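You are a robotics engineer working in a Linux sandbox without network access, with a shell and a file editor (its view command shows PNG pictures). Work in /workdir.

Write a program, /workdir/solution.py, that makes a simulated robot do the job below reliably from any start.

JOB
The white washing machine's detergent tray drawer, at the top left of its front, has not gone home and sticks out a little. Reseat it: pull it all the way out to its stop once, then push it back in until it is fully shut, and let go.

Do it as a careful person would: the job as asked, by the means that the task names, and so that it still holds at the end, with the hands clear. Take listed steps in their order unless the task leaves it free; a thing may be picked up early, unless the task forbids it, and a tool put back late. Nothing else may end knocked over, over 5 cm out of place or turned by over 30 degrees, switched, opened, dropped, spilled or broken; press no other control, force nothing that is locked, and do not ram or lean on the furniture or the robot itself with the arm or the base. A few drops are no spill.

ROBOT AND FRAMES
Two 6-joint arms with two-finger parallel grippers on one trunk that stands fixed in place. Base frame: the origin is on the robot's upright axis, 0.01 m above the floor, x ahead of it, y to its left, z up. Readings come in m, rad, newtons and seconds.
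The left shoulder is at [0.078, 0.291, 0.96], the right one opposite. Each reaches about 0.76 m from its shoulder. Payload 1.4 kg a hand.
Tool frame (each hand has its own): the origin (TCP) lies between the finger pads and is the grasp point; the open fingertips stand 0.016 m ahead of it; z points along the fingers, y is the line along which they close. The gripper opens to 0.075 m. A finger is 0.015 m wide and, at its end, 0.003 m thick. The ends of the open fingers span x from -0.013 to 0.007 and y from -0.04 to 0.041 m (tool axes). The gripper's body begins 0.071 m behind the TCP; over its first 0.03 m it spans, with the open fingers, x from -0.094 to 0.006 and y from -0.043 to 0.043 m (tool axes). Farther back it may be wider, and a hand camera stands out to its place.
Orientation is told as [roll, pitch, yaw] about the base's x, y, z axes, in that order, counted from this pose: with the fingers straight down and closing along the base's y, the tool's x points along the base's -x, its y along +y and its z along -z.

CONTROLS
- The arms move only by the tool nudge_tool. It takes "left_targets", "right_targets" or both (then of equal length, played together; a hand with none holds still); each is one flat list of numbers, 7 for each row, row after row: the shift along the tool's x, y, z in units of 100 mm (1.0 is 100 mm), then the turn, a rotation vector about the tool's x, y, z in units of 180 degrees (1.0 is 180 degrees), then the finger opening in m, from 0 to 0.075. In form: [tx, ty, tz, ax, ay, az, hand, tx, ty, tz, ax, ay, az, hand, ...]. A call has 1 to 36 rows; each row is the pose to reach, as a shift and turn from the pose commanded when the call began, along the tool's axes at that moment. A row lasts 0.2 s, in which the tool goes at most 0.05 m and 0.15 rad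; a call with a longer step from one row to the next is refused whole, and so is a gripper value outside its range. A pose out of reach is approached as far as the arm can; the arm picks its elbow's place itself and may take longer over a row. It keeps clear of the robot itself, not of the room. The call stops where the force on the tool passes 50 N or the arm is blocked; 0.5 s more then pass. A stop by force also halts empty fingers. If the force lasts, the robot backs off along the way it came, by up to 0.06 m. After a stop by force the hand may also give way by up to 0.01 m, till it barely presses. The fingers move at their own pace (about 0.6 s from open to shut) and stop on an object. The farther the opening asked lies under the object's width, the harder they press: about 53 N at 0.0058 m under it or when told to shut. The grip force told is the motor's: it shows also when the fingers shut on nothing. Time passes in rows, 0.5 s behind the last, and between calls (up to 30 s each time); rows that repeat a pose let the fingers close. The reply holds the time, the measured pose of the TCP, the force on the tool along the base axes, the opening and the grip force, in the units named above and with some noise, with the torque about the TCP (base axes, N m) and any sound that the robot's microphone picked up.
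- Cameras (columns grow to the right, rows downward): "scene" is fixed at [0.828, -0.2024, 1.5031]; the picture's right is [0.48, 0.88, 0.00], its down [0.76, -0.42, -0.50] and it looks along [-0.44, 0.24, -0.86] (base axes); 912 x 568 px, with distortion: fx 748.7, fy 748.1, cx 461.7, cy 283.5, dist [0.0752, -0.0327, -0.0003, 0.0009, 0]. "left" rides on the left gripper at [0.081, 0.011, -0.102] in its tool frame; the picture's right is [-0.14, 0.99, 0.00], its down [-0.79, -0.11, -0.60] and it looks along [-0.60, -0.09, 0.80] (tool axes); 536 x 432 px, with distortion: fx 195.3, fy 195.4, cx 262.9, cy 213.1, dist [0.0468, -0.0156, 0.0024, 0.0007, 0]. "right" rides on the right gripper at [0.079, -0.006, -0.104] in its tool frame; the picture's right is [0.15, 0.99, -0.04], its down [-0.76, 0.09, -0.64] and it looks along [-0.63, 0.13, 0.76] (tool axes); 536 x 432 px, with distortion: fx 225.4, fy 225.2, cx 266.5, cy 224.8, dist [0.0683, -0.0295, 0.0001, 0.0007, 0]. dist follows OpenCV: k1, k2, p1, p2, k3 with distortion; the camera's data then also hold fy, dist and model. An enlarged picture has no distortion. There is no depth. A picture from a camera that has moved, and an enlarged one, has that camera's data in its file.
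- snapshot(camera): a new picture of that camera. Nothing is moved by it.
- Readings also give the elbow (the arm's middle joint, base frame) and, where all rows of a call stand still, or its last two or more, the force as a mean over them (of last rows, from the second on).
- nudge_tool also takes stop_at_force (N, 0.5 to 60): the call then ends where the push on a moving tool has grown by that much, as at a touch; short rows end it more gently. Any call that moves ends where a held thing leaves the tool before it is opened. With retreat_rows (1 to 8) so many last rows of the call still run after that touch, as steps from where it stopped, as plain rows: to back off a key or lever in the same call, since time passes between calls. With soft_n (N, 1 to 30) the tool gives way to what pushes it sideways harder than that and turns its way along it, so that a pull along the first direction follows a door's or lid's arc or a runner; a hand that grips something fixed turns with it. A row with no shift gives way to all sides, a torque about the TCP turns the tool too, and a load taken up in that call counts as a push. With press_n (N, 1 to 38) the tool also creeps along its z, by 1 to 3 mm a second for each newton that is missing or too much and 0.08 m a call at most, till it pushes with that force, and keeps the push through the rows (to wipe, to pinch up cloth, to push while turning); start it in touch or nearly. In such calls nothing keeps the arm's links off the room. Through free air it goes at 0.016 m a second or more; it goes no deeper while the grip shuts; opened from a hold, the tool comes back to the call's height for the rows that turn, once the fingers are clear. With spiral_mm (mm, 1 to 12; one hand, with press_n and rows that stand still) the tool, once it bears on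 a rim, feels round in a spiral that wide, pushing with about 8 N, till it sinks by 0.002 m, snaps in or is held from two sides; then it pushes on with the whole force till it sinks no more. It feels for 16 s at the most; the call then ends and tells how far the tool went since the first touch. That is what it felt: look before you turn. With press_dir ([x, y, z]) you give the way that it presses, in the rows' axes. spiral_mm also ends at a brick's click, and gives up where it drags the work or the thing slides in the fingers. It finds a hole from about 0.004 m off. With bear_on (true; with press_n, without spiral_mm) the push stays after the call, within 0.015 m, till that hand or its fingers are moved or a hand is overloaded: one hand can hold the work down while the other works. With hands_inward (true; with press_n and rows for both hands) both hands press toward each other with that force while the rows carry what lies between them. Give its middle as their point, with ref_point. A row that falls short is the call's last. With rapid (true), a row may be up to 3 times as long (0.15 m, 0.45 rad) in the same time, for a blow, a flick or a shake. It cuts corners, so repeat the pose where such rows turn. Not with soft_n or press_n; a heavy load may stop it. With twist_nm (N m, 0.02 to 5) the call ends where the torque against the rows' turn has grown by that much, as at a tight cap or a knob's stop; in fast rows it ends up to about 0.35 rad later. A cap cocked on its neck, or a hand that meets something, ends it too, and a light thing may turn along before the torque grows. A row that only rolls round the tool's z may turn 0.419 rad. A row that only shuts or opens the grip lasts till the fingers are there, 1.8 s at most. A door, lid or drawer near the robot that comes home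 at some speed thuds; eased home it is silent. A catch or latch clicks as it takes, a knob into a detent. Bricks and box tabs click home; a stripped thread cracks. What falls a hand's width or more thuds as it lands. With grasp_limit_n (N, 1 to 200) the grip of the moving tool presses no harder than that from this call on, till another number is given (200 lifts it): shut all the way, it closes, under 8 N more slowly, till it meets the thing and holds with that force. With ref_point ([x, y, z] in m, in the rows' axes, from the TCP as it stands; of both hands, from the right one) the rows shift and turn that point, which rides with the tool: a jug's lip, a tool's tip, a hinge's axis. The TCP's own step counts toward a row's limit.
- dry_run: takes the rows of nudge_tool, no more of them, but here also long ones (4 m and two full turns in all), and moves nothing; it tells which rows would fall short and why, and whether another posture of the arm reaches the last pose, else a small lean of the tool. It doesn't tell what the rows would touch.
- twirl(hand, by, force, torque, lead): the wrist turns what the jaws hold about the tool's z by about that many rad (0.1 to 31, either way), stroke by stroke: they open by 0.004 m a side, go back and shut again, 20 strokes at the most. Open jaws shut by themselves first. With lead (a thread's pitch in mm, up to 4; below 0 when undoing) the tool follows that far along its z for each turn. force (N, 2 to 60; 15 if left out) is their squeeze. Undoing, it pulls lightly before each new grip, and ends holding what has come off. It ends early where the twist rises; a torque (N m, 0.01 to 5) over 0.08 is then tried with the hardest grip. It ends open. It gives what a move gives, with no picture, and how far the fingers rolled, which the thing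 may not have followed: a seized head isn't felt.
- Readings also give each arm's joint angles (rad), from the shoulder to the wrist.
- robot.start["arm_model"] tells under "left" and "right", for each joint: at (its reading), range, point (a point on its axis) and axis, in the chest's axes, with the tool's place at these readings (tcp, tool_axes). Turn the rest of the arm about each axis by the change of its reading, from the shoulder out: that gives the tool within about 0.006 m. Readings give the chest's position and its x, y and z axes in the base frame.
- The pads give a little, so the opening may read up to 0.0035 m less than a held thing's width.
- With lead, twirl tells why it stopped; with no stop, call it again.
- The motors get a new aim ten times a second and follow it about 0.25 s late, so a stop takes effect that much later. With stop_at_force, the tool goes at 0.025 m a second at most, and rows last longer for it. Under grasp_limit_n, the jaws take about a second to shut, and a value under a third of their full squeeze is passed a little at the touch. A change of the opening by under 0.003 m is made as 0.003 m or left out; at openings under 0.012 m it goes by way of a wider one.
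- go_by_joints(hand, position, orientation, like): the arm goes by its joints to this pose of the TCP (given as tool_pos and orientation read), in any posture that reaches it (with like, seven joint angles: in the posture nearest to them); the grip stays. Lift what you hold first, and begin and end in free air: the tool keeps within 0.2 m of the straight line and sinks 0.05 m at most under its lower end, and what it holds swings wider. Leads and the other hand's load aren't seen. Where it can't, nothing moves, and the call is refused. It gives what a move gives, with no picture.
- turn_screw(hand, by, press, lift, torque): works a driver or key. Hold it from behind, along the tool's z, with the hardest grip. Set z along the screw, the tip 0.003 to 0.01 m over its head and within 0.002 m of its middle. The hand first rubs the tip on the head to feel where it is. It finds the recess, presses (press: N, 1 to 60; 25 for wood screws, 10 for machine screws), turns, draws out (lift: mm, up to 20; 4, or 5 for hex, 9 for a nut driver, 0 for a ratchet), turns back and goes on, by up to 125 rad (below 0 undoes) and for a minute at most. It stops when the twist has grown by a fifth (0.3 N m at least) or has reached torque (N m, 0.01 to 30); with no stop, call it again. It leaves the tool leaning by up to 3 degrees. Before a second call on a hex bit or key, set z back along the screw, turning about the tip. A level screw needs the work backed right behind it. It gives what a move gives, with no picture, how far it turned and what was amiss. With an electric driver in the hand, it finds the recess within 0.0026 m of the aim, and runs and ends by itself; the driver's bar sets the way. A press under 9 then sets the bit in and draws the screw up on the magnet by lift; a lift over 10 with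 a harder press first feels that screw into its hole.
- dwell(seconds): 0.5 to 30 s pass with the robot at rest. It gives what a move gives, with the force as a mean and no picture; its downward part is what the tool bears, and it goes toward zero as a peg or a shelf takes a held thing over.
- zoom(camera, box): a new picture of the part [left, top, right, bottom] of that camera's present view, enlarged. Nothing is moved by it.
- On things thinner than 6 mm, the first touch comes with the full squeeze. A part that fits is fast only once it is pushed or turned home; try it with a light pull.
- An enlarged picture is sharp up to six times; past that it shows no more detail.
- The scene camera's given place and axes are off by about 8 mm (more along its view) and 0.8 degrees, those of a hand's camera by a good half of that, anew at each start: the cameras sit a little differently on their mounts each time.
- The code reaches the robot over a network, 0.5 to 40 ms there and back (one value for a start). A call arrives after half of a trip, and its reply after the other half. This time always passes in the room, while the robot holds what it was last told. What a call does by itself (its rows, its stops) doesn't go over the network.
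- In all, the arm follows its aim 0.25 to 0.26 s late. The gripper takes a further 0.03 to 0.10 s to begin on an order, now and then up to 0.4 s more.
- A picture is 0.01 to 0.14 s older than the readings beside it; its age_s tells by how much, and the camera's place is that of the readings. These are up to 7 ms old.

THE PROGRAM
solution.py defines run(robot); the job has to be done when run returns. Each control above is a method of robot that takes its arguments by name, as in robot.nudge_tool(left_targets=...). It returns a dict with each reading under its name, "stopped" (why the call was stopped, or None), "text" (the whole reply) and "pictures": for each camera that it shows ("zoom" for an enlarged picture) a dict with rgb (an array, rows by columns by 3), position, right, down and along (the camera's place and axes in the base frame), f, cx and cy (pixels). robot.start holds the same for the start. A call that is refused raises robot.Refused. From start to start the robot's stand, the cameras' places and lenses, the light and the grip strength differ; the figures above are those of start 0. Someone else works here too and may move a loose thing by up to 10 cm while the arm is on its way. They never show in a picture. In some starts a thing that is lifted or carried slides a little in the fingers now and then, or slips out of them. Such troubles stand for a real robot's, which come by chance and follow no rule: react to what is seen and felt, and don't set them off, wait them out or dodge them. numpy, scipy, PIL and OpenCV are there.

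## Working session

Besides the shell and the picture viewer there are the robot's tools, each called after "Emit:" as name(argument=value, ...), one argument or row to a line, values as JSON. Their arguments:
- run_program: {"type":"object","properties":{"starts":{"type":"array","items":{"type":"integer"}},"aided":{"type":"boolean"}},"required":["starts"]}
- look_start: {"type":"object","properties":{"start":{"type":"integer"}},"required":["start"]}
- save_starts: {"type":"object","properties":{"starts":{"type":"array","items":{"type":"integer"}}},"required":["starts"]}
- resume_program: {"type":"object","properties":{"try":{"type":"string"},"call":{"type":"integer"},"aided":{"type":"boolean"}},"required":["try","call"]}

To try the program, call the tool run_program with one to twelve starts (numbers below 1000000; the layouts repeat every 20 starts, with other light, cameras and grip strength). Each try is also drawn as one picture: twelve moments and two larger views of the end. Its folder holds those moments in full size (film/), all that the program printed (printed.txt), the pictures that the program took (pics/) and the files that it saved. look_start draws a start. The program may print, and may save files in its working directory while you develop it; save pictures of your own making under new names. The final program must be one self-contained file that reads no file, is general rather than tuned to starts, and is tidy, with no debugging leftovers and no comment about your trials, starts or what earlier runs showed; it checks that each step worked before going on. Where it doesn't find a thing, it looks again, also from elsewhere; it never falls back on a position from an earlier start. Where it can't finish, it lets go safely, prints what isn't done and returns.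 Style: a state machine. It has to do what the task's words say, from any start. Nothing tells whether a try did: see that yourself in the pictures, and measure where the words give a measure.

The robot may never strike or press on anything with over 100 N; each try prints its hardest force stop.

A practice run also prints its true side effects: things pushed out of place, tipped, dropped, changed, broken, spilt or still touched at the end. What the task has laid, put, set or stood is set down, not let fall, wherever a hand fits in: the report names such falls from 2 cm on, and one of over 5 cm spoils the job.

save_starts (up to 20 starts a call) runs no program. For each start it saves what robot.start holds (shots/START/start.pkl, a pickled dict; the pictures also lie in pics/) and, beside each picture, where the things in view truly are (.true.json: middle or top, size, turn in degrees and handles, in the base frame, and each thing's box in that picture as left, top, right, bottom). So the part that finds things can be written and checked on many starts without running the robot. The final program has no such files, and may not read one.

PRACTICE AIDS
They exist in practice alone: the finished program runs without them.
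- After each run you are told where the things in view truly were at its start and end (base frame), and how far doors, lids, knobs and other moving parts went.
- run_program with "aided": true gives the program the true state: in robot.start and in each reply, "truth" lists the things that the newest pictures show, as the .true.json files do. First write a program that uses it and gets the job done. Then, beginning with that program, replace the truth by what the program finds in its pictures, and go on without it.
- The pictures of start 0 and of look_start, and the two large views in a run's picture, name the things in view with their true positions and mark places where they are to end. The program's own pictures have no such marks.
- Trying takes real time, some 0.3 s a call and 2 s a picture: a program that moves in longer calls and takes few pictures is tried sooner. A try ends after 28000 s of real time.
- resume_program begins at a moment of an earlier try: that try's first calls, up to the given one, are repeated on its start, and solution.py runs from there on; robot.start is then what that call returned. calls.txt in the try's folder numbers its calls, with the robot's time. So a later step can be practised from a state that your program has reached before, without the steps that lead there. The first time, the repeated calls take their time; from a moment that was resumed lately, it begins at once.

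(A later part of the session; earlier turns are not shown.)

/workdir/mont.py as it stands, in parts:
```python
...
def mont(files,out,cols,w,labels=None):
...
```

View /workdir/runs/011_start105/film.png

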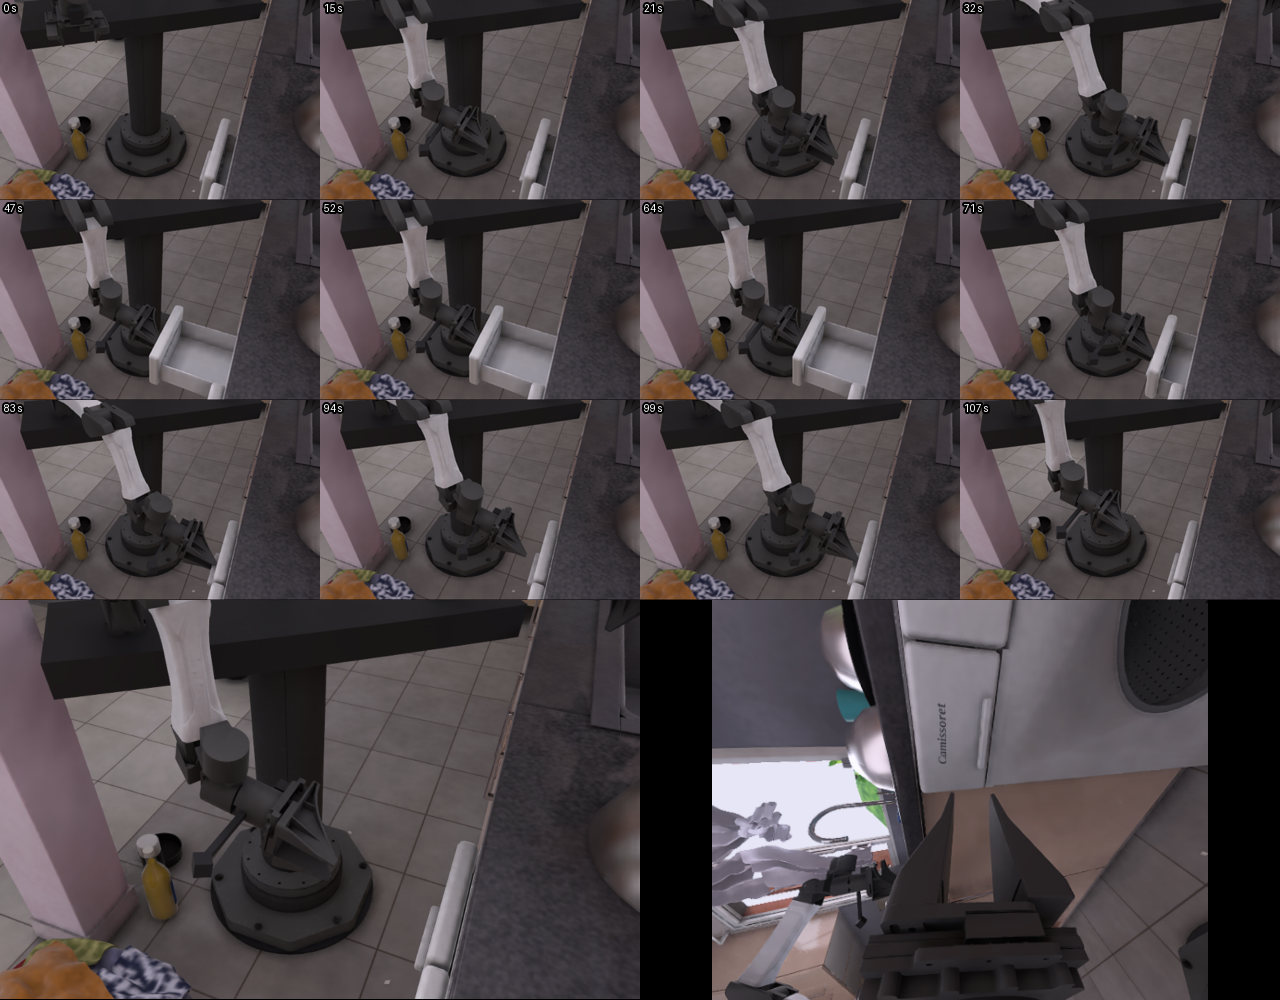

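```bash
cd /workdir && cut -c1-170 runs/011_start105/dev.txt | sed -n '20,200p'; echo; echo 107; cut -c1-190 runs/011_start107/dev.txt | sed -n '/== push/,$p'
```

```text
     look True tip [5.3 0.5 0.7] drawn 0.9
  t 26.2 cmd [ 3.  -0.   0.6] pos [-19.    6.5 -60.7] F [-3.3  1.3  2.9] gap 28.3   
     look True tip [ 2.2 -0.6  0.6] drawn 1.0
  t 27.4 cmd [ 3.  -0.   0.5] pos [-17.1   6.1 -60.5] F [-6.9  3.4  5.8] gap 28.3   
     look True tip [ 1.6 -0.4  0.4] drawn -0.2
== grip
  t 28.6 cmd [ 2. -0.  0.] pos [-14.8   5.5 -60.1] F [-5.3  2.8  4.3] gap 20.3   
  t 29.8 cmd [ 1. -0.  0.] pos [-13.4   5.5 -57.3] F [-6.7  2.9  4.6] gap 13.0   
== pull
  t 30.9 cmd [-3.  0.  0.] pos [-13.4   5.2 -57.2] F [-1.3  0.6  1. ] gap 13.0   
  t 32.0 cmd [-3.  0.  0.] pos [-15.    4.3 -57.6] F [ 5.6 -3.4  0.1] gap 12.7   
  t 33.1 cmd [-3.  0.  0.] pos [-17.7   4.2 -57.5] F [ 5.8 -3.4 -0.3] gap 12.7   
  t 34.2 cmd [-3.  0.  0.] pos [-21.1   4.  -57.4] F [ 5.4 -4.3 -0.7] gap 12.7   
  t 35.4 cmd [-3.  0.  0.] pos [-23.7   4.1 -57.4] F [ 5.9 -4.5 -0.4] gap 12.7   
  t 39.1 cmd [-40.   0.   0.] pos [-64.7   4.5 -58.1] F [ 5.4 -3.  -0.9] gap 12.7   
  t 42.8 cmd [-40.   0.   0.] pos [-104.3    4.3  -58.6] F [ 5.  -2.5 -0.2] gap 12.7   
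  t 46.5 cmd [-40.   0.   0.] pos [-142.6    5.1  -58.7] F [ 8.7 -3.2 -3.9] gap 13.0 0.1424   
  t 47.6 cmd [-40.   0.   0.] pos [-142.3    5.5  -59. ] F [-0.2  0.9  0.5] gap 13.0 0.1424 the force on the tool changed by as  
  t 48.8 cmd [-3.  0.  0.] pos [-142.6    5.1  -59. ] F [ 3.2 -2.   0.4] gap 13.0 0.1424   
  t 49.9 cmd [-3.  0.  0.] pos [-142.9    5.   -58.9] F [ 7.2 -2.5  0. ] gap 13.0 0.1424   
  t 51.0 cmd [-3.  0.  0.] pos [-143.     4.9  -58.9] F [10.8 -4.6 -0.2] gap 13.0 0.1424   
  t 52.1 cmd [-3.  0.  0.] pos [-143.     4.8  -58.9] F [14.3 -5.6 -2.9] gap 13.0 0.1424   
  t 53.3 cmd [-3.  0.  0.] pos [-144.7    5.6  -60.3] F [17.2 -6.5 -3.3] gap 13.0 0.1424   
== push
  t 54.6 cmd [7.1 0.  0. ] pos [-143.     4.8  -58.7] F [10.8 -4.3 -2. ] gap 13.0 0.1424   
  t 55.7 cmd [3.9 0.  0. ] pos [-142.8    5.1  -58.8] F [ 5.7 -3.3 -0.1] gap 13.0 0.1424   
  t 56.8 cmd [ 1.5 -0.   0. ] pos [-142.6    5.1  -58.8] F [ 3.7 -1.8 -0.1] gap 13.0 0.1424   
  t 57.9 cmd [ 1.5 -0.   0. ] pos [-142.7    5.2  -58.9] F [ 2.3 -1.   0.5] gap 13.0 0.1424   
  t 59.1 cmd [ 3. -0.  0.] pos [-141.6    6.2  -58.9] F [-1.3  0.7  0.7] gap 13.0 0.1424   
  t 60.2 cmd [ 3. -0.  0.] pos [-141.     7.1  -58.8] F [-4.1  2.2  2.2] gap 13.0 0.1424   
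  t 61.3 cmd [ 3. -0.  0.] pos [-139.5    7.5  -59. ] F [-5.1  4.1  2.9] gap 13.0 0.1414   
  t 62.4 cmd [ 3. -0.  0.] pos [-136.4    7.3  -59.2] F [-5.2  3.6  3.6] gap 13.0 0.1382   
  t 63.5 cmd [ 3. -0.  0.] pos [-132.8    7.4  -58.7] F [-3.9  3.1  3.1] gap 13.0   
  t 67.3 cmd [40. -0.  0.] pos [-93.1   6.6 -58.5] F [-6.1  3.8  3.4] gap 13.0   
  t 71.0 cmd [40. -0.  0.] pos [-51.1   5.6 -57.7] F [-5.6  3.3  4.8] gap 13.0   
  t 74.7 cmd [40. -0.  0.] pos [-11.1   5.1 -57.1] F [-7.2  4.   5.2] gap 12.7   
  t 76.2 cmd [40. -0.  0.] pos [ -1.9   4.8 -57. ] F [-1.1  1.7  0.5] gap 12.7 the force on the tool changed by as  
  t 77.4 cmd [ 3. -0.  0.] pos [ -1.1   5.  -57. ] F [-9.8  4.5  4.5] gap 12.5   
  t 78.5 cmd [ 3. -0.  0.] pos [ -0.6   5.  -57.2] F [-18.7   9.1   9. ] gap 12.5   
  t 79.6 cmd [ 3. -0.  0.] pos [  1.    5.1 -57.5] F [-22.3  12.1  10.7] gap 12.5   
== release
  t 80.9 cmd [-8.  0.  0.] pos [  0.6   4.6 -56.5] F [ 9.4 -6.5 -1.4] gap 12.5   
  t 82.7 cmd [0. 0. 0.] pos [ -0.3   4.4 -57.6] F [ 0.2 -1.   0.4] gap 18.5   
  t 83.8 cmd [-3.  0.  0.] pos [ -5.3   5.5 -63. ] F [ 4.3 -2.5 -4.4] gap 27.6   
  t 85.9 cmd [-40.6  -0.    0. ] pos [-46.5   8.2 -69.7] F [ 2.9 -2.2 -3.5] gap 27.6   
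  t 87.0 cmd [0. 0. 0.] pos [-46.4   8.1 -69.7] F [ 2.2 -0.3 -3.9] gap 27.6   
     look True tip [49.  -4.9 11. ] drawn -18.3
== press
  t 88.4 cmd [0. 0. 0.] pos [-46.3   8.2 -67.9] F [ 2.9 -1.7 -4. ] gap 0.0   
  t 89.5 cmd [2.2 0.  0. ] pos [-46.1   8.4 -67.9] F [-0.5  0.3 -2.3] gap 0.0   
  t 91.1 cmd [18.  0.  0.] pos [-22.3   3.  -47.2] F [-4.1  2.8  4.2] gap 0.0   
     look True tip [28.2  3.  -0.1] drawn -18.4
  t 92.7 cmd [-21.8   3.   18.9] pos [-47.8   9.9 -48. ] F [ 3.3 -1.7 -3.3] gap 0.0   
  t 94.2 cmd [18.  0.  0.] pos [-25.6   5.9 -27.7] F [-4.1  1.6  3.5] gap 0.0   
     look True tip [ 31.4  -0.  -20.2] drawn -18.3
  t 97.2 cmd [30.  0.  0.] pos [  2.8   5.8 -31.3] F [-5.2  2.6  3.6] gap 0.0   
  t 98.2 cmd [30.  0.  0.] pos [  3.9   4.9 -30.7] F [ 0.1 -0.6 -0.3] gap 0.0 the force on the tool changed by as  
  t 99.3 cmd [ 3. -0.  0.] pos [  4.1   5.2 -31. ] F [-8.6  4.4  4.8] gap 0.0   
  t 100.4 cmd [ 3. -0.  0.] pos [  4.2   5.  -31.4] F [-19.1   8.3   8.5] gap 0.0   
  t 101.5 cmd [ 3. -0.  0.] pos [  4.4   5.1 -31.5] F [-25.2  10.   11.4] gap 0.0   
  t 102.9 cmd [-8.  0.  0.] pos [  4.    4.6 -32.1] F [ 2.7 -2.8 -2.7] gap 0.0   
== check
     look True tip [  1.4   0.5 -14.3] drawn -18.0
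  t 104.8 cmd [-45.   0.   0.] pos [-42.3   7.6 -43.4] F [ 3.3 -1.7 -5. ] gap 0.0   
     look True tip [48.2 -4.6 -2.5] drawn -18.3
== withdraw
  t 107.0 cmd [-91.8   0.   40. ] pos [-132.8    6.9   -3.1] F [ 2.7 -0.8 -4.1] gap 28.1   

107
== push
  t 52.7 cmd [ 6.6 -0.   0. ] pos [-153.2   -7.   -52.2] F [ 5.8 -2.2  0.1] gap 13.3 0.1429   
  t 53.8 cmd [ 1.5 -0.   0. ] pos [-153.1   -6.9  -52.3] F [ 5.4 -2.6  0.1] gap 13.3 0.1429   
  t 54.9 cmd [ 1.5 -0.   0. ] pos [-153.1   -6.9  -52.3] F [ 3.8 -1.4  0.3] gap 13.3 0.1429   
  t 56.0 cmd [ 1.5 -0.   0. ] pos [-152.9   -6.7  -52.4] F [ 1.3 -1.6 -0.6] gap 13.3 0.1429   
  t 57.2 cmd [ 3. -0.  0.] pos [-151.9   -5.8  -52.5] F [-2.1  1.4  0.2] gap 13.3 0.1429   
  t 58.3 cmd [ 3. -0.  0.] pos [-151.1   -5.   -52.6] F [-5.7  4.   2.9] gap 13.3 0.1429   
  t 59.4 cmd [ 3. -0.  0.] pos [-148.3   -5.   -52.6] F [-6.1  3.9  3.5] gap 13.3 0.14   
  t 60.5 cmd [ 3. -0.  0.] pos [-146.    -4.7  -52.5] F [-5.4  3.8  3.8] gap 13.3 0.1378   
  t 61.7 cmd [ 3. -0.  0.] pos [-143.1   -4.8  -52.6] F [-4.7  3.4  3.2] gap 13.3 0.1348   
  t 65.4 cmd [40. -0.  0.] pos [-103.6   -6.1  -52.2] F [-5.9  3.1  4. ] gap 13.3 0.0957   
  t 69.1 cmd [40. -0.  0.] pos [-61.8  -7.2 -51.9] F [-6.6  3.2  4.1] gap 13.3 0.0539   
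  t 72.8 cmd [40. -0.  0.] pos [-21.3  -8.3 -51.3] F [-7.7  3.6  4.2] gap 13.3 0.0137   
  t 74.5 cmd [40. -0.  0.] pos [-10.7  -8.5 -50.3] F [ 4.4 -3.7 -0.8] gap 13.0 0.0032 the force on the tool changed by as  
  t 75.6 cmd [ 3. -0.  0.] pos [-10.4  -8.6 -51.1] F [-14.6   6.8   6.2] gap 13.0 0.0027   
  t 76.7 cmd [ 3. -0.  0.] pos [ -8.3  -8.7 -51.2] F [-16.7   8.5   8.4] gap 13.0 0.0007   thud
  t 77.8 cmd [ 3. -0.  0.] pos [ -7.1  -8.9 -51.7] F [-29.   15.3  12.5] gap 13.0 -0.0   
== release
  t 79.2 cmd [-8. -0.  0.] pos [ -8.3  -9.  -49.9] F [15.7 -9.3 -3.7] gap 13.0 0.0002   
  t 80.9 cmd [0. 0. 0.] pos [ -9.1  -9.2 -51.4] F [ 0.6 -0.9  0.1] gap 19.0 -0.0   
  t 82.0 cmd [-3.  0.  0.] pos [-14.5  -6.9 -56.8] F [ 4.7 -3.1 -4.8] gap 28.1 0.0   
  t 84.0 cmd [-37.6  -0.    0. ] pos [-51.7  -5.2 -63.2] F [ 5.1 -2.8 -5.6] gap 28.1 0.0   
  t 85.1 cmd [0. 0. 0.] pos [-51.7  -5.2 -63.2] F [ 4.8 -2.3 -4.9] gap 28.1 0.0   
     look True tip [45.8 -4.  10.2] drawn -18.0
== press
  t 86.5 cmd [0. 0. 0.] pos [-52.4  -4.4 -63.3] F [ 4.2 -2.  -4.9] gap 0.0 0.0   
  t 87.6 cmd [ 0.9 -0.   0. ] pos [-52.4  -4.4 -63.3] F [ 2.9 -1.4 -3.2] gap 0.0 0.0   
  t 89.2 cmd [18.  0.  0.] pos [-31.1 -12.9 -40.9] F [-6.2  3.   4.9] gap 0.0 0.0   
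     look True tip [29.9  6.6 -0.8] drawn -18.7
  t 90.8 cmd [-20.1   6.6  18.2] pos [-53.6  -0.7 -42.8] F [ 4.3 -2.2 -3.2] gap 0.0 0.0   
  t 92.3 cmd [18.  0.  0.] pos [-33.3  -4.7 -22.5] F [-5.6  2.5  2.9] gap 0.0 0.0   
     look True tip [ 32.4  -2.  -19.3] drawn -18.9
  t 95.3 cmd [30. -0.  0.] pos [ -4.9  -6.5 -25.1] F [-1.   0.4 -0.5] gap 0.0 -0.0  the force on the tool changed by a  
  t 96.4 cmd [ 3. -0.  0.] pos [ -4.6  -6.3 -25.6] F [-9.4  5.1  4.4] gap 0.0 -0.0   
  t 97.5 cmd [ 3. -0.  0.] pos [ -4.2  -7.8 -28. ] F [-13.7   7.1   6.1] gap 0.0 -0.0   
  t 98.6 cmd [ 3. -0.  0.] pos [ -4.1 -10.4 -31.1] F [-17.8   8.3   8.1] gap 0.0 -0.0   
  t 99.8 cmd [ 3. -0.  0.] pos [ -4.1 -13.5 -34.9] F [-17.9   8.3   7.6] gap 0.0 -0.0   
  t 100.9 cmd [ 3. -0.  0.] pos [ -3.8 -15.6 -37.2] F [-21.3   9.5   8.8] gap 0.0 -0.0   
  t 102.0 cmd [ 3. -0.  0.] pos [ -3.6 -19.2 -41.3] F [-21.3   9.3   9. ] gap 0.0 -0.0   
  t 103.0 cmd [ 3. -0.  0.] pos [ -5.4 -22.3 -40.3] F [-5.3  2.5  1.3] gap 0.0 -0.0 the force on the tool passed its li  
  t 104.1 cmd [ 3. -0.  0.] pos [ -4.6 -24.3 -41.5] F [-20.1  10.6   9.7] gap 0.0 -0.0   
  t 105.2 cmd [ 3. -0.  0.] pos [ -4.3 -25.  -42.1] F [-32.5  16.7  14.9] gap 0.0 -0.0   
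  t 106.5 cmd [-8. -0.  0.] pos [ -5.8 -24.1 -40.5] F [ 5.8 -4.4 -3.1] gap 0.0 0.0   
== check
     look True tip [ 4.8 17.6  0.6] drawn -18.3
  t 108.5 cmd [-45.   0.   0.] pos [-52.  -15.9 -53.8] F [ 4.2 -2.4 -4.6] gap 0.0 0.0   
     look True tip [50.7  6.8 14.6] drawn -17.8
== withdraw
  t 110.5 cmd [-89.3  -0.   40. ] pos [-140.9  -17.6  -13.2] F [ 4.2 -2.9 -3.9] gap 28.1 0.0   
```

```bash
cd /workdir && cat mont.py; ls runs/011_start104/film; for s in 100 101 102 103 104 106 108 109; do echo "#### $s"; grep -E '^==|L [0-9]' runs/011_start$s/dev.txt | tr '\n' ' ' | sed 's/== //g'; echo; awk '/== push/{p=1} /== press/{p=0} p' runs/011_start$s/dev.txt | tail -13 | head -11 | cut -c1-130; done
```

```text
import sys,cv2,numpy as np
def mont(files,out,cols,w,labels=None):
    ims=[]
    for i,f in enumerate(files):
        im=cv2.imread(f) if isinstance(f,str) else f
        if im is None: im=np.zeros((432,536,3),np.uint8)
        h=int(im.shape[0]*w/im.shape[1]); im=cv2.resize(im,(w,h),interpolation=cv2.INTER_AREA)
        if labels: cv2.putText(im,str(labels[i]),(5,20),0,0.6,(0,255,255),2)
        ims.append(im)
    H=max(i.shape[0] for i in ims)
    ims=[np.pad(i,((0,H-i.shape[0]),(0,0),(0,0))) for i in ims]
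    while len(ims)%cols: ims.append(np.zeros_like(ims[0]))
    cv2.imwrite(out,np.vstack([np.hstack(ims[i:i+cols]) for i in range(0,len(ims),cols)]))
00_0s.png
01_15s.png
02_27s.png
03_33s.png
04_47s.png
05_59s.png
06_70s.png
07_83s.png
08_94s.png
09_100s.png
10_112s.png
11_119s.png
#### 100
search   L 88.4 head 46.3 mid [684.3 -25.1 846.1] ridge [  0.   -1.  -60.8] tips 0 [0. 0. 0.] att None survey   L 89.7 head 49.0 mid [682.6 -11.6 845.7] ridge [  0.   -2.  -60.3] tips 4 [ 2.7 -4.1 16.7] att [ -0.6 -14.2] reach grip pull push release press check withdraw 
  t 76.4 cmd [40.  0.  0.] pos [-72.8   0.9 -67.2] F [-6.3  2.8  2.2] gap 14.8 0.074   
  t 80.1 cmd [40.  0.  0.] pos [-32.4   0.4 -66.4] F [-6.8  2.   2.7] gap 14.8 0.0339   
  t 83.3 cmd [40.  0.  0.] pos [ -2.1  -1.1 -66.1] F [-1.2  1.7  0.6] gap 14.6 0.0034  the force on the tool changed by a  
  t 84.4 cmd [3. 0. 0.] pos [ -1.8  -0.7 -66.4] F [-8.3  2.2  2.3] gap 14.6 0.0034   
  t 85.5 cmd [3. 0. 0.] pos [ -1.   -0.8 -66.7] F [-15.5   6.7   5.3] gap 14.6 0.0029   
  t 86.7 cmd [3. 0. 0.] pos [  0.1  -1.1 -67. ] F [-21.1   8.4   7.7] gap 14.8 0.002   
== release
  t 88.0 cmd [-8.  0.  0.] pos [ -1.4  -0.7 -66.2] F [-2.4  0.2  0.7] gap 14.6 0.003   
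  t 89.4 cmd [0. 0. 0.] pos [ -2.2  -0.7 -68.7] F [-0.7 -0.1 -0.9] gap 20.5 0.0036   
  t 90.5 cmd [-3. -0.  0.] pos [ -4.4  -0.6 -71.5] F [ 4.7 -2.9 -2.5] gap 27.6 0.0037   
  t 92.7 cmd [-43.5   0.    0. ] pos [-47.8   3.2 -77.5] F [ 3.3 -1.1 -4.2] gap 27.6 0.0039   
#### 101
search   L 79.4 head 46.0 mid [688.5 -87.6 752.8] ridge [  0.   -1.5 -54.8] tips 0 [0. 0. 0.] att None survey   L 79.9 head 46.5 mid [685.5 -89.1 755.1] ridge [  0.   -0.  -53.8] tips 4 [ 3.5 -4.8 16.9] att [  0.4 -15. ] reach grip pull push release press check withdraw 
  t 83.2 cmd [40. -0.  0.] pos [-16.9   2.  -59. ] F [-6.7  3.9  4.7] gap 13.2 0.0149   
  t 85.1 cmd [40. -0.  0.] pos [ -4.1   1.7 -58.4] F [ 3.1 -1.9  0. ] gap 13.0 0.0018 the force on the tool changed by as  
  t 86.2 cmd [3. 0. 0.] pos [ -3.8   2.  -58.8] F [-4.8  1.7  1.7] gap 13.0 0.0018   
  t 87.3 cmd [3. 0. 0.] pos [ -3.3   2.  -59.2] F [-9.6  4.4  6.8] gap 13.0 0.0017   
  t 88.4 cmd [3. 0. 0.] pos [ -1.9   1.8 -59.4] F [-13.8   6.5   6.7] gap 13.0 0.0003   
  t 89.5 cmd [3. 0. 0.] pos [ -1.2   1.5 -59.6] F [-21.   10.8  11.1] gap 13.0 -0.0   
== release
  t 90.8 cmd [-8.  0.  0.] pos [ -2.1   1.5 -58.6] F [ 3.3 -2.4 -1.2] gap 13.0 0.0   
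  t 92.6 cmd [0. 0. 0.] pos [ -3.4   1.2 -60.9] F [ 0.1  0.3 -0.1] gap 18.9 -0.0   
  t 93.7 cmd [-3. -0.  0.] pos [ -5.7   2.8 -65.1] F [ 4.1 -1.7 -2.8] gap 27.9 0.0   
  t 95.8 cmd [-41.2   0.    0. ] pos [-47.6   5.5 -71.5] F [ 2.9 -1.9 -3.5] gap 27.9 0.0   
#### 102
search search   L 87.7 head 41.7 mid [529.1  32.  860.6] ridge [  0.    0.5 -59.8] tips 0 [0. 0. 0.] att None survey   L 87.8 head 43.4 mid [524.1  36.7 861.9] ridge [  0.    2.  -59.3] tips 3 [ 4.2 -3.4 15.8] att [ -0.4 -26.5] reach grip pull push release press check withdraw 
  t 86.3 cmd [3. 0. 0.] pos [ -0.8   4.3 -59.9] F [-1.3 -0.4  0.2] gap 15.4 0.0008   
  t 87.4 cmd [3. 0. 0.] pos [ -0.6   4.6 -60.1] F [-8.1  0.1  2.7] gap 15.4 0.0008   
  t 88.5 cmd [3. 0. 0.] pos [  0.1   4.5 -60.4] F [-12.7   1.1   3.4] gap 15.4 0.0   
  t 89.7 cmd [3. 0. 0.] pos [  0.4   4.7 -60.6] F [-18.8   0.4   6.3] gap 15.4 -0.0   
  t 90.8 cmd [3. 0. 0.] pos [  0.6   4.5 -60.7] F [-25.4   1.    9.4] gap 15.4 -0.0   
== release
  t 92.1 cmd [-8. -0.  0.] pos [  0.2   4.5 -60.4] F [-11.6   0.7   5.2] gap 15.4 -0.0   
  t 93.3 cmd [-4.3  0.   0. ] pos [ -0.1   4.2 -60.1] F [-0.6 -0.5  0.7] gap 15.6 -0.0   
  t 94.4 cmd [0. 0. 0.] pos [ -1.4   4.1 -62.2] F [-0.8  0.   0.1] gap 21.5 0.0   
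  t 95.5 cmd [-3. -0.  0.] pos [ -1.5   4.7 -62. ] F [ 2.2 -0.  -0.2] gap 27.6 -0.0   
  t 97.7 cmd [-45.8   0.    0. ] pos [-50.5   5.5 -69. ] F [ 2.7  1.1 -3.8] gap 27.6 0.0   
#### 103
search   L 78.7 head 46.2 mid [697.9 -48.  733.7] ridge [  0.   -0.8 -54.3] tips 0 [0. 0. 0.] att None survey   L 79.4 head 51.3 mid [685.4 -24.8 736.4] ridge [  0.    0.5 -53.3] tips 2 [-5.7  0.9 20.7] att [ -1.3 -13.4] reach grip pull push release press check withdraw 
  t 73.6 cmd [40.  0.  0.] pos [-15.   -7.  -52.8] F [-6.8  3.7  4.7] gap 12.6 0.0107   
  t 75.1 cmd [40.  0.  0.] pos [ -7.4  -7.2 -52.6] F [-0.4 -0.1  0. ] gap 12.6 0.0029 the force on the tool changed by as  
  t 76.2 cmd [3. 0. 0.] pos [ -7.   -7.1 -52.8] F [-9.7  4.3  4.7] gap 12.6 0.0029   
  t 77.3 cmd [3. 0. 0.] pos [ -5.4  -7.  -53.1] F [-13.5   7.6   9.2] gap 12.6 0.0017   
  t 78.5 cmd [3. 0. 0.] pos [ -3.4  -7.3 -53.5] F [-20.   10.4  10.3] gap 12.6 -0.0   thud
  t 79.6 cmd [3. 0. 0.] pos [ -2.8  -7.5 -53.9] F [-26.7  13.   13.1] gap 12.2 -0.0   
== release
  t 80.9 cmd [-8. -0.  0.] pos [ -4.2  -7.3 -52.6] F [ 3.2 -2.6  0.4] gap 12.2 0.0   
  t 82.2 cmd [0. 0. 0.] pos [ -4.6  -7.1 -54.8] F [ 3.2 -2.1 -4.3] gap 18.4 0.0   
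  t 83.3 cmd [-3. -0.  0.] pos [ -8.3  -6.2 -59.5] F [ 4.4 -3.  -4. ] gap 28.6 0.0   
  t 85.5 cmd [-42.1   0.    0. ] pos [-51.6  -3.7 -65.1] F [ 4.5 -1.8 -5.7] gap 28.6 0.0   
#### 104
search   L 79.5 head 40.2 mid [654.4 -84.  752.4] ridge [  0.   -0.8 -54.8] tips 0 [0. 0. 0.] att None survey   L 79.4 head 41.6 mid [648.2 -81.  757.2] ridge [  0.    3.5 -53.3] tips 4 [ 4.5 -1.3 20.8] att [  7.7 -17.4] reach grip pull push release press check withdraw 
  t 81.8 cmd [3. 0. 0.] pos [ -9.2   4.4 -52.9] F [-11.4   3.9   6.4] gap 12.9   
  t 82.9 cmd [3. 0. 0.] pos [ -8.7   4.2 -53. ] F [-15.1   5.1   7.6] gap 12.9   
  t 84.0 cmd [3. 0. 0.] pos [ -6.3   4.  -53. ] F [-18.6   6.3  10.3] gap 12.9   thud
  t 85.2 cmd [3. 0. 0.] pos [ -6.1   3.8 -53.2] F [-24.6   8.   12.9] gap 12.7   
== release
  t 86.5 cmd [-8. -0.  0.] pos [ -6.5   3.7 -52.7] F [-7.2  1.6  3. ] gap 12.7   
  t 87.6 cmd [-2.1  0.   0. ] pos [ -6.7   3.7 -52.5] F [-3.3  1.4 -0.5] gap 12.7   
  t 88.7 cmd [-1.5 -0.   0. ] pos [ -7.    3.8 -52.5] F [ 0.2 -1.3 -0.1] gap 12.7   
  t 89.9 cmd [0. 0. 0.] pos [ -7.5   4.1 -54.6] F [ 0.5 -0.7 -1.8] gap 18.8   
  t 91.0 cmd [-3. -0.  0.] pos [-11.2   4.3 -58.5] F [ 2.4 -2.5 -3.1] gap 27.9   
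  t 93.1 cmd [-42.3   0.    0. ] pos [-54.5   7.9 -64.2] F [ 2.8  0.6 -4.6] gap 27.9   
#### 106
search   L 90.6 head 53.1 mid [662.6  60.6 858.6] ridge [  0.    1.2 -61.8] tips 0 [0. 0. 0.] att None survey   L 87.9 head 52.7 mid [649.2  39.  868.9] ridge [  0.   -2.5 -59.3] tips 2 [ 5.1 -0.4 22.1] att [  0.6 -15.7] reach grip pull push release press check withdraw 
  t 73.7 cmd [40.  0.  0.] pos [-36.1   1.2 -58.5] F [-7.2  3.   2.7] gap 14.4   
  t 76.5 cmd [40.  0.  0.] pos [-10.1   0.7 -58. ] F [-2.8  0.2  0.3] gap 14.3  the force on the tool changed by a  
  t 77.6 cmd [ 3. -0.  0.] pos [-10.1   0.8 -58.1] F [-7.   2.2  1.7] gap 14.3   
  t 78.7 cmd [ 3. -0.  0.] pos [ -9.7   0.8 -58.2] F [-15.3   4.8   4.8] gap 14.3   
  t 79.8 cmd [ 3. -0.  0.] pos [ -8.8   0.8 -58.6] F [-23.9   8.2   7.7] gap 14.3   
== release
  t 81.2 cmd [-8. -0.  0.] pos [ -9.4   0.7 -58.3] F [-5.6  1.8  0.8] gap 14.3   
  t 82.3 cmd [-1.5  0.   0. ] pos [ -9.5   0.5 -58.2] F [-1.4 -0.5 -0.5] gap 14.3   
  t 83.6 cmd [0. 0. 0.] pos [-10.4  -0.1 -60.5] F [ 0.2 -1.9 -0.4] gap 20.3   
  t 84.7 cmd [-3.  0.  0.] pos [-12.6   0.2 -63.9] F [ 4.9 -2.2 -2.4] gap 28.3   
  t 86.8 cmd [-41.3   0.    0. ] pos [-54.6   2.7 -71.2] F [ 4.  -0.1 -2.4] gap 28.3   
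#### 108
search   L 88.7 head 45.7 mid [638.4 -25.2 849.8] ridge [  0.    1.  -60.8] tips 0 [0. 0. 0.] att None survey   L 86.5 head 47.0 mid [627.3 -37.6 852.5] ridge [  0.   -2.8 -58.5] tips 2 [1.2 1.3 9.8] att [  0.7 -18.4] reach grip pull push release press check withdraw 
  t 76.4 cmd [3. 0. 0.] pos [  3.6  -4.1 -59. ] F [-4.8  0.9  1.5] gap 14.4   
  t 77.5 cmd [3. 0. 0.] pos [  3.9  -3.8 -59. ] F [-13.6   4.7   6.7] gap 14.4   
  t 78.6 cmd [3. 0. 0.] pos [  4.5  -3.9 -58.9] F [-16.7   6.3   6. ] gap 14.4   
  t 79.7 cmd [3. 0. 0.] pos [  5.3  -4.  -59.1] F [-23.6   8.5   9.3] gap 14.4   
== release
  t 81.0 cmd [-8. -0.  0.] pos [  5.   -4.1 -58.8] F [-9.8  2.6  3.2] gap 14.4   
  t 82.2 cmd [-3.4 -0.   0. ] pos [  4.   -4.6 -58.9] F [-3.1  1.4  0.7] gap 14.4   
  t 83.3 cmd [-1.5 -0.   0. ] pos [  3.5  -4.8 -58.9] F [-1.4  0.3  0.1] gap 14.4   
  t 84.9 cmd [0. 0. 0.] pos [  2.1  -4.3 -60.8] F [ 0.1 -1.1 -0.9] gap 20.4   
  t 86.0 cmd [-3. -0.  0.] pos [ -0.9  -4.1 -64.1] F [ 3.5 -2.1 -2.1] gap 27.6   
  t 88.1 cmd [-40.9  -0.    0. ] pos [-41.6  -2.2 -69.9] F [ 3.5 -1.  -3.8] gap 27.6   
#### 109
search   L 88.7 head 46.6 mid [688.9 -50.8 845.8] ridge [  0.   -0.  -60.8] tips 0 [0. 0. 0.] att None survey   L 88.4 head 48.5 mid [681.5 -48.  849.4] ridge [  0.   -0.5 -59.8] tips 4 [ 2.7 -1.2 18.8] att [  0.4 -14.9] reach grip pull push release press check withdraw 
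  t 77.4 cmd [40. -0.  0.] pos [ -4.7   0.1 -60.9] F [-0.6 -0.2  0.3] gap 14.6 0.0034  the force on the tool changed by a  
  t 78.5 cmd [3. 0. 0.] pos [ -4.6   0.4 -61.2] F [-7.5  3.5  2.5] gap 14.6 0.0035   
  t 79.6 cmd [3. 0. 0.] pos [ -3.6   0.  -61.6] F [-16.1   8.1   6.5] gap 14.7 0.0029   
  t 80.8 cmd [3. 0. 0.] pos [ -2.6  -0.  -61.7] F [-23.6  10.9   9.1] gap 14.6 0.002   
== release
  t 82.1 cmd [-8.  0.  0.] pos [ -3.7   0.  -61. ] F [-4.8  1.9  0.3] gap 14.6 0.0027   
  t 83.2 cmd [-1.5 -0.   0. ] pos [ -3.7   0.  -61.1] F [-5.1  2.2  0.5] gap 14.6 0.0027   
  t 84.3 cmd [-1.5 -0.   0. ] pos [ -4.5   0.2 -61.2] F [-0.7  0.5  0.6] gap 14.6 0.0032   
  t 85.7 cmd [0. 0. 0.] pos [ -5.4  -0.5 -63.6] F [ 0.2 -1.3 -0.7] gap 20.5 0.0037   
  t 86.8 cmd [-3. -0.  0.] pos [ -8.1   0.2 -66.6] F [ 3.5 -2.  -3.3] gap 27.5 0.0038   
  t 88.9 cmd [-41.  -0.   0.] pos [-50.    3.8 -72.9] F [ 3.3 -1.1 -3.2] gap 27.5 0.0039   
```

```bash
cd /workdir && for s in 100 109 106 108 104; do echo "#### $s"; awk '/== press/{p=1} p' runs/011_start$s/dev.txt | tail -14 | cut -c1-130; done; python - <<'EOF'
import cv2
from mont import mont
ims=[cv2.imread(f'runs/011_start{s}/film.png')[600:] for s in (104,106,108)]
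mont(ims,'tmp_ends.png',1,1280,[104,106,108])
EOF
```

```text
#### 100
     look True tip [ 31.6  -1.3 -19.1] drawn -17.7
  t 104.5 cmd [30. -0.  0.] pos [ -0.6   1.6 -38. ] F [-4.4  1.1  2.7] gap 0.0 0.0039   
  t 105.5 cmd [30. -0.  0.] pos [  0.5   1.4 -37.7] F [-1.3  0.4 -0.6] gap 0.0 0.0034 the force on the tool changed by as  
  t 106.7 cmd [3. 0. 0.] pos [  0.7   1.6 -37.8] F [-6.1  2.3  0.7] gap 0.0 0.0034   
  t 107.8 cmd [3. 0. 0.] pos [  1.2   1.2 -38. ] F [-12.2   5.3   3.8] gap 0.0 0.0032   
  t 109.0 cmd [3. 0. 0.] pos [  2.5   1.1 -38.3] F [-19.3   8.5   6.5] gap 0.0 0.0024   
  t 110.1 cmd [3. 0. 0.] pos [  5.    0.8 -38.3] F [-22.3   8.1   7.9] gap 0.0 -0.0   
  t 111.4 cmd [-8.  0.  0.] pos [  4.    1.  -37.9] F [-0.7 -0.4  0.1] gap 0.0 -0.0   
== check
     look True tip [  0.2  -2.3 -16.6] drawn -21.3
  t 113.5 cmd [-45.   0.   0.] pos [-41.5   4.1 -50.3] F [ 2.5 -2.1 -1.9] gap 0.0 -0.0   
     look True tip [45.4 -6.1 -3.9] drawn -21.0
== withdraw
  t 115.7 cmd [-94.6  -0.   40. ] pos [-136.2    3.1   -9.1] F [ 3.4 -0.9 -2.8] gap 28.1 -0.0   
#### 109
     look True tip [ 33.   -1.6 -19.5] drawn -17.1
  t 100.4 cmd [30.  0.  0.] pos [ -2.4   2.3 -32.6] F [-5.9  2.6  3. ] gap 0.0 0.0038   
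  t 101.5 cmd [30.  0.  0.] pos [ -2.    1.9 -32.1] F [-0.7  1.7  1.1] gap 0.0 0.0034 the force on the tool changed by as  
  t 102.6 cmd [3. 0. 0.] pos [ -1.9   2.1 -32.3] F [-6.4  2.1  2.1] gap 0.0 0.0034   
  t 103.7 cmd [3. 0. 0.] pos [ -1.5   2.  -32.5] F [-14.1   6.    5. ] gap 0.0 0.0031   
  t 104.8 cmd [3. 0. 0.] pos [ -0.6   1.8 -32.8] F [-18.4   7.1   6.5] gap 0.0 0.0026   
  t 106.0 cmd [3. 0. 0.] pos [  1.5   1.6 -32.8] F [-23.    9.4   7.6] gap 0.0 0.0005   thud
  t 107.3 cmd [-8.  0.  0.] pos [  0.8   1.7 -32.2] F [-2.5 -0.1  0.8] gap 0.0 0.0005   
== check
     look True tip [  1.3  -1.8 -18. ] drawn -20.8
  t 109.3 cmd [-45.   0.   0.] pos [-43.7   3.9 -44. ] F [ 4.5 -2.5 -3.9] gap 0.0 0.0   
     look True tip [45.4 -5.6 -5.6] drawn -20.2
== withdraw
  t 111.5 cmd [-94.6   0.   40. ] pos [-137.7    2.6   -3.2] F [ 2.  -0.4 -2.5] gap 28.0 0.0   
#### 106
     look True tip [ 33.6  -2.1 -18.1] drawn -16.4
  t 98.0 cmd [30.  0.  0.] pos [ -8.2   4.4 -32.6] F [-4.3  1.6  2.6] gap 0.0   
  t 99.0 cmd [30.  0.  0.] pos [ -7.4   3.6 -32. ] F [-0.1  0.5 -1.1] gap 0.0 the force on the tool changed by as  
  t 100.1 cmd [ 3. -0.  0.] pos [ -7.4   4.  -32.3] F [-6.8  3.   2.1] gap 0.0   
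  t 101.2 cmd [ 3. -0.  0.] pos [ -6.8   3.8 -32.4] F [-15.1   5.3   5.3] gap 0.0   
  t 102.4 cmd [ 3. -0.  0.] pos [ -5.7   3.7 -32.7] F [-22.8   8.2   8.4] gap 0.0   
  t 103.7 cmd [-8. -0.  0.] pos [ -6.9   3.7 -32.4] F [-3.3  0.2  1.3] gap 0.0   
  t 104.8 cmd [-1.5  0.   0. ] pos [ -7.5   3.8 -32.3] F [ 1.9 -2.  -0.3] gap 0.0   
== check
     look True tip [  3.   -3.1 -15.5] drawn -17.0
  t 106.8 cmd [-45.   0.   0.] pos [-53.2   6.7 -45.4] F [ 4.5 -1.  -3.8] gap 0.0   
     look True tip [48.1 -8.  -1.6] drawn -16.3
== withdraw
  t 109.0 cmd [-91.9  -0.   40. ] pos [-144.1    6.2   -3.8] F [ 1.7 -1.2 -3. ] gap 28.0   
#### 108
  t 99.5 cmd [30.  0.  0.] pos [  6.   -1.9 -23.5] F [-5.6  1.   3.6] gap 0.0   
  t 100.5 cmd [30.  0.  0.] pos [  6.3  -2.4 -23. ] F [-1.   0.5  0.4] gap 0.0 the force on the tool changed by as  
  t 101.6 cmd [3. 0. 0.] pos [  6.3  -2.4 -23.1] F [-6.6  2.1  2.2] gap 0.0   
  t 102.7 cmd [3. 0. 0.] pos [  7.1  -2.4 -23.2] F [-13.7   3.8   5.3] gap 0.0   
  t 103.8 cmd [3. 0. 0.] pos [  7.6  -2.3 -23.4] F [-16.7   6.6   7.3] gap 0.0   
  t 104.9 cmd [3. 0. 0.] pos [  8.7  -2.2 -23.5] F [-24.2   8.8  10.5] gap 0.0   
  t 106.2 cmd [-8. -0.  0.] pos [  8.   -2.2 -23.1] F [-9.1  2.7  3.5] gap 0.0   
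  t 107.3 cmd [-3.1  0.   0. ] pos [  6.8  -2.4 -22.9] F [-2.8 -0.3  0.3] gap 0.0   
== check
     look True tip [  0.6  -2.3 -25. ] drawn -16.4
  t 109.3 cmd [-45.  -0.   0.] pos [-37.9  -0.7 -35.8] F [ 3.3  0.1 -2.8] gap 0.0   
     look True tip [ 45.2  -5.3 -11.6] drawn -16.2
== withdraw
  t 111.5 cmd [-94.8   0.   40. ] pos [-131.2   -1.8    6. ] F [ 2.5 -1.1 -4. ] gap 28.0   
#### 104
  t 106.3 cmd [30. -0.  0.] pos [ -4.7   3.9 -19.4] F [-0.2  0.7  0.3] gap 0.0 the force on the tool changed by as  
  t 107.4 cmd [3. 0. 0.] pos [ -4.5   3.9 -19.7] F [-6.4  2.6  4. ] gap 0.0   
  t 108.5 cmd [3. 0. 0.] pos [ -4.3   4.  -19.9] F [-10.9   3.4   5.1] gap 0.0   
  t 109.7 cmd [3. 0. 0.] pos [ -3.5   3.9 -20.2] F [-17.9   6.5   8.9] gap 0.0   
  t 110.8 cmd [3. 0. 0.] pos [ -3.3   3.6 -20.4] F [-23.3   7.6  11.3] gap 0.0   
  t 112.1 cmd [-8. -0.  0.] pos [ -4.    3.5 -19.7] F [-6.5  1.3  2.6] gap 0.0   
  t 113.2 cmd [-1.7 -0.   0. ] pos [ -4.2   3.5 -19.6] F [-5.   1.5  2.1] gap 0.0   
  t 114.4 cmd [-1.5 -0.   0. ] pos [ -4.4   3.3 -19.8] F [-0.8 -0.5 -0.6] gap 0.0   
== check
     look True tip [  2.   -0.2 -22.6] drawn -18.4
  t 116.4 cmd [-45.   0.   0.] pos [-49.8   6.9 -30.5] F [ 2.  -0.9 -3.3] gap 0.0   
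     look True tip [ 47.4  -5.3 -11.7] drawn -18.3
== withdraw
  t 118.6 cmd [-92.6   0.   40. ] pos [-142.2    5.8    9.1] F [ 0.2  0.1 -3.5] gap 27.9   
```

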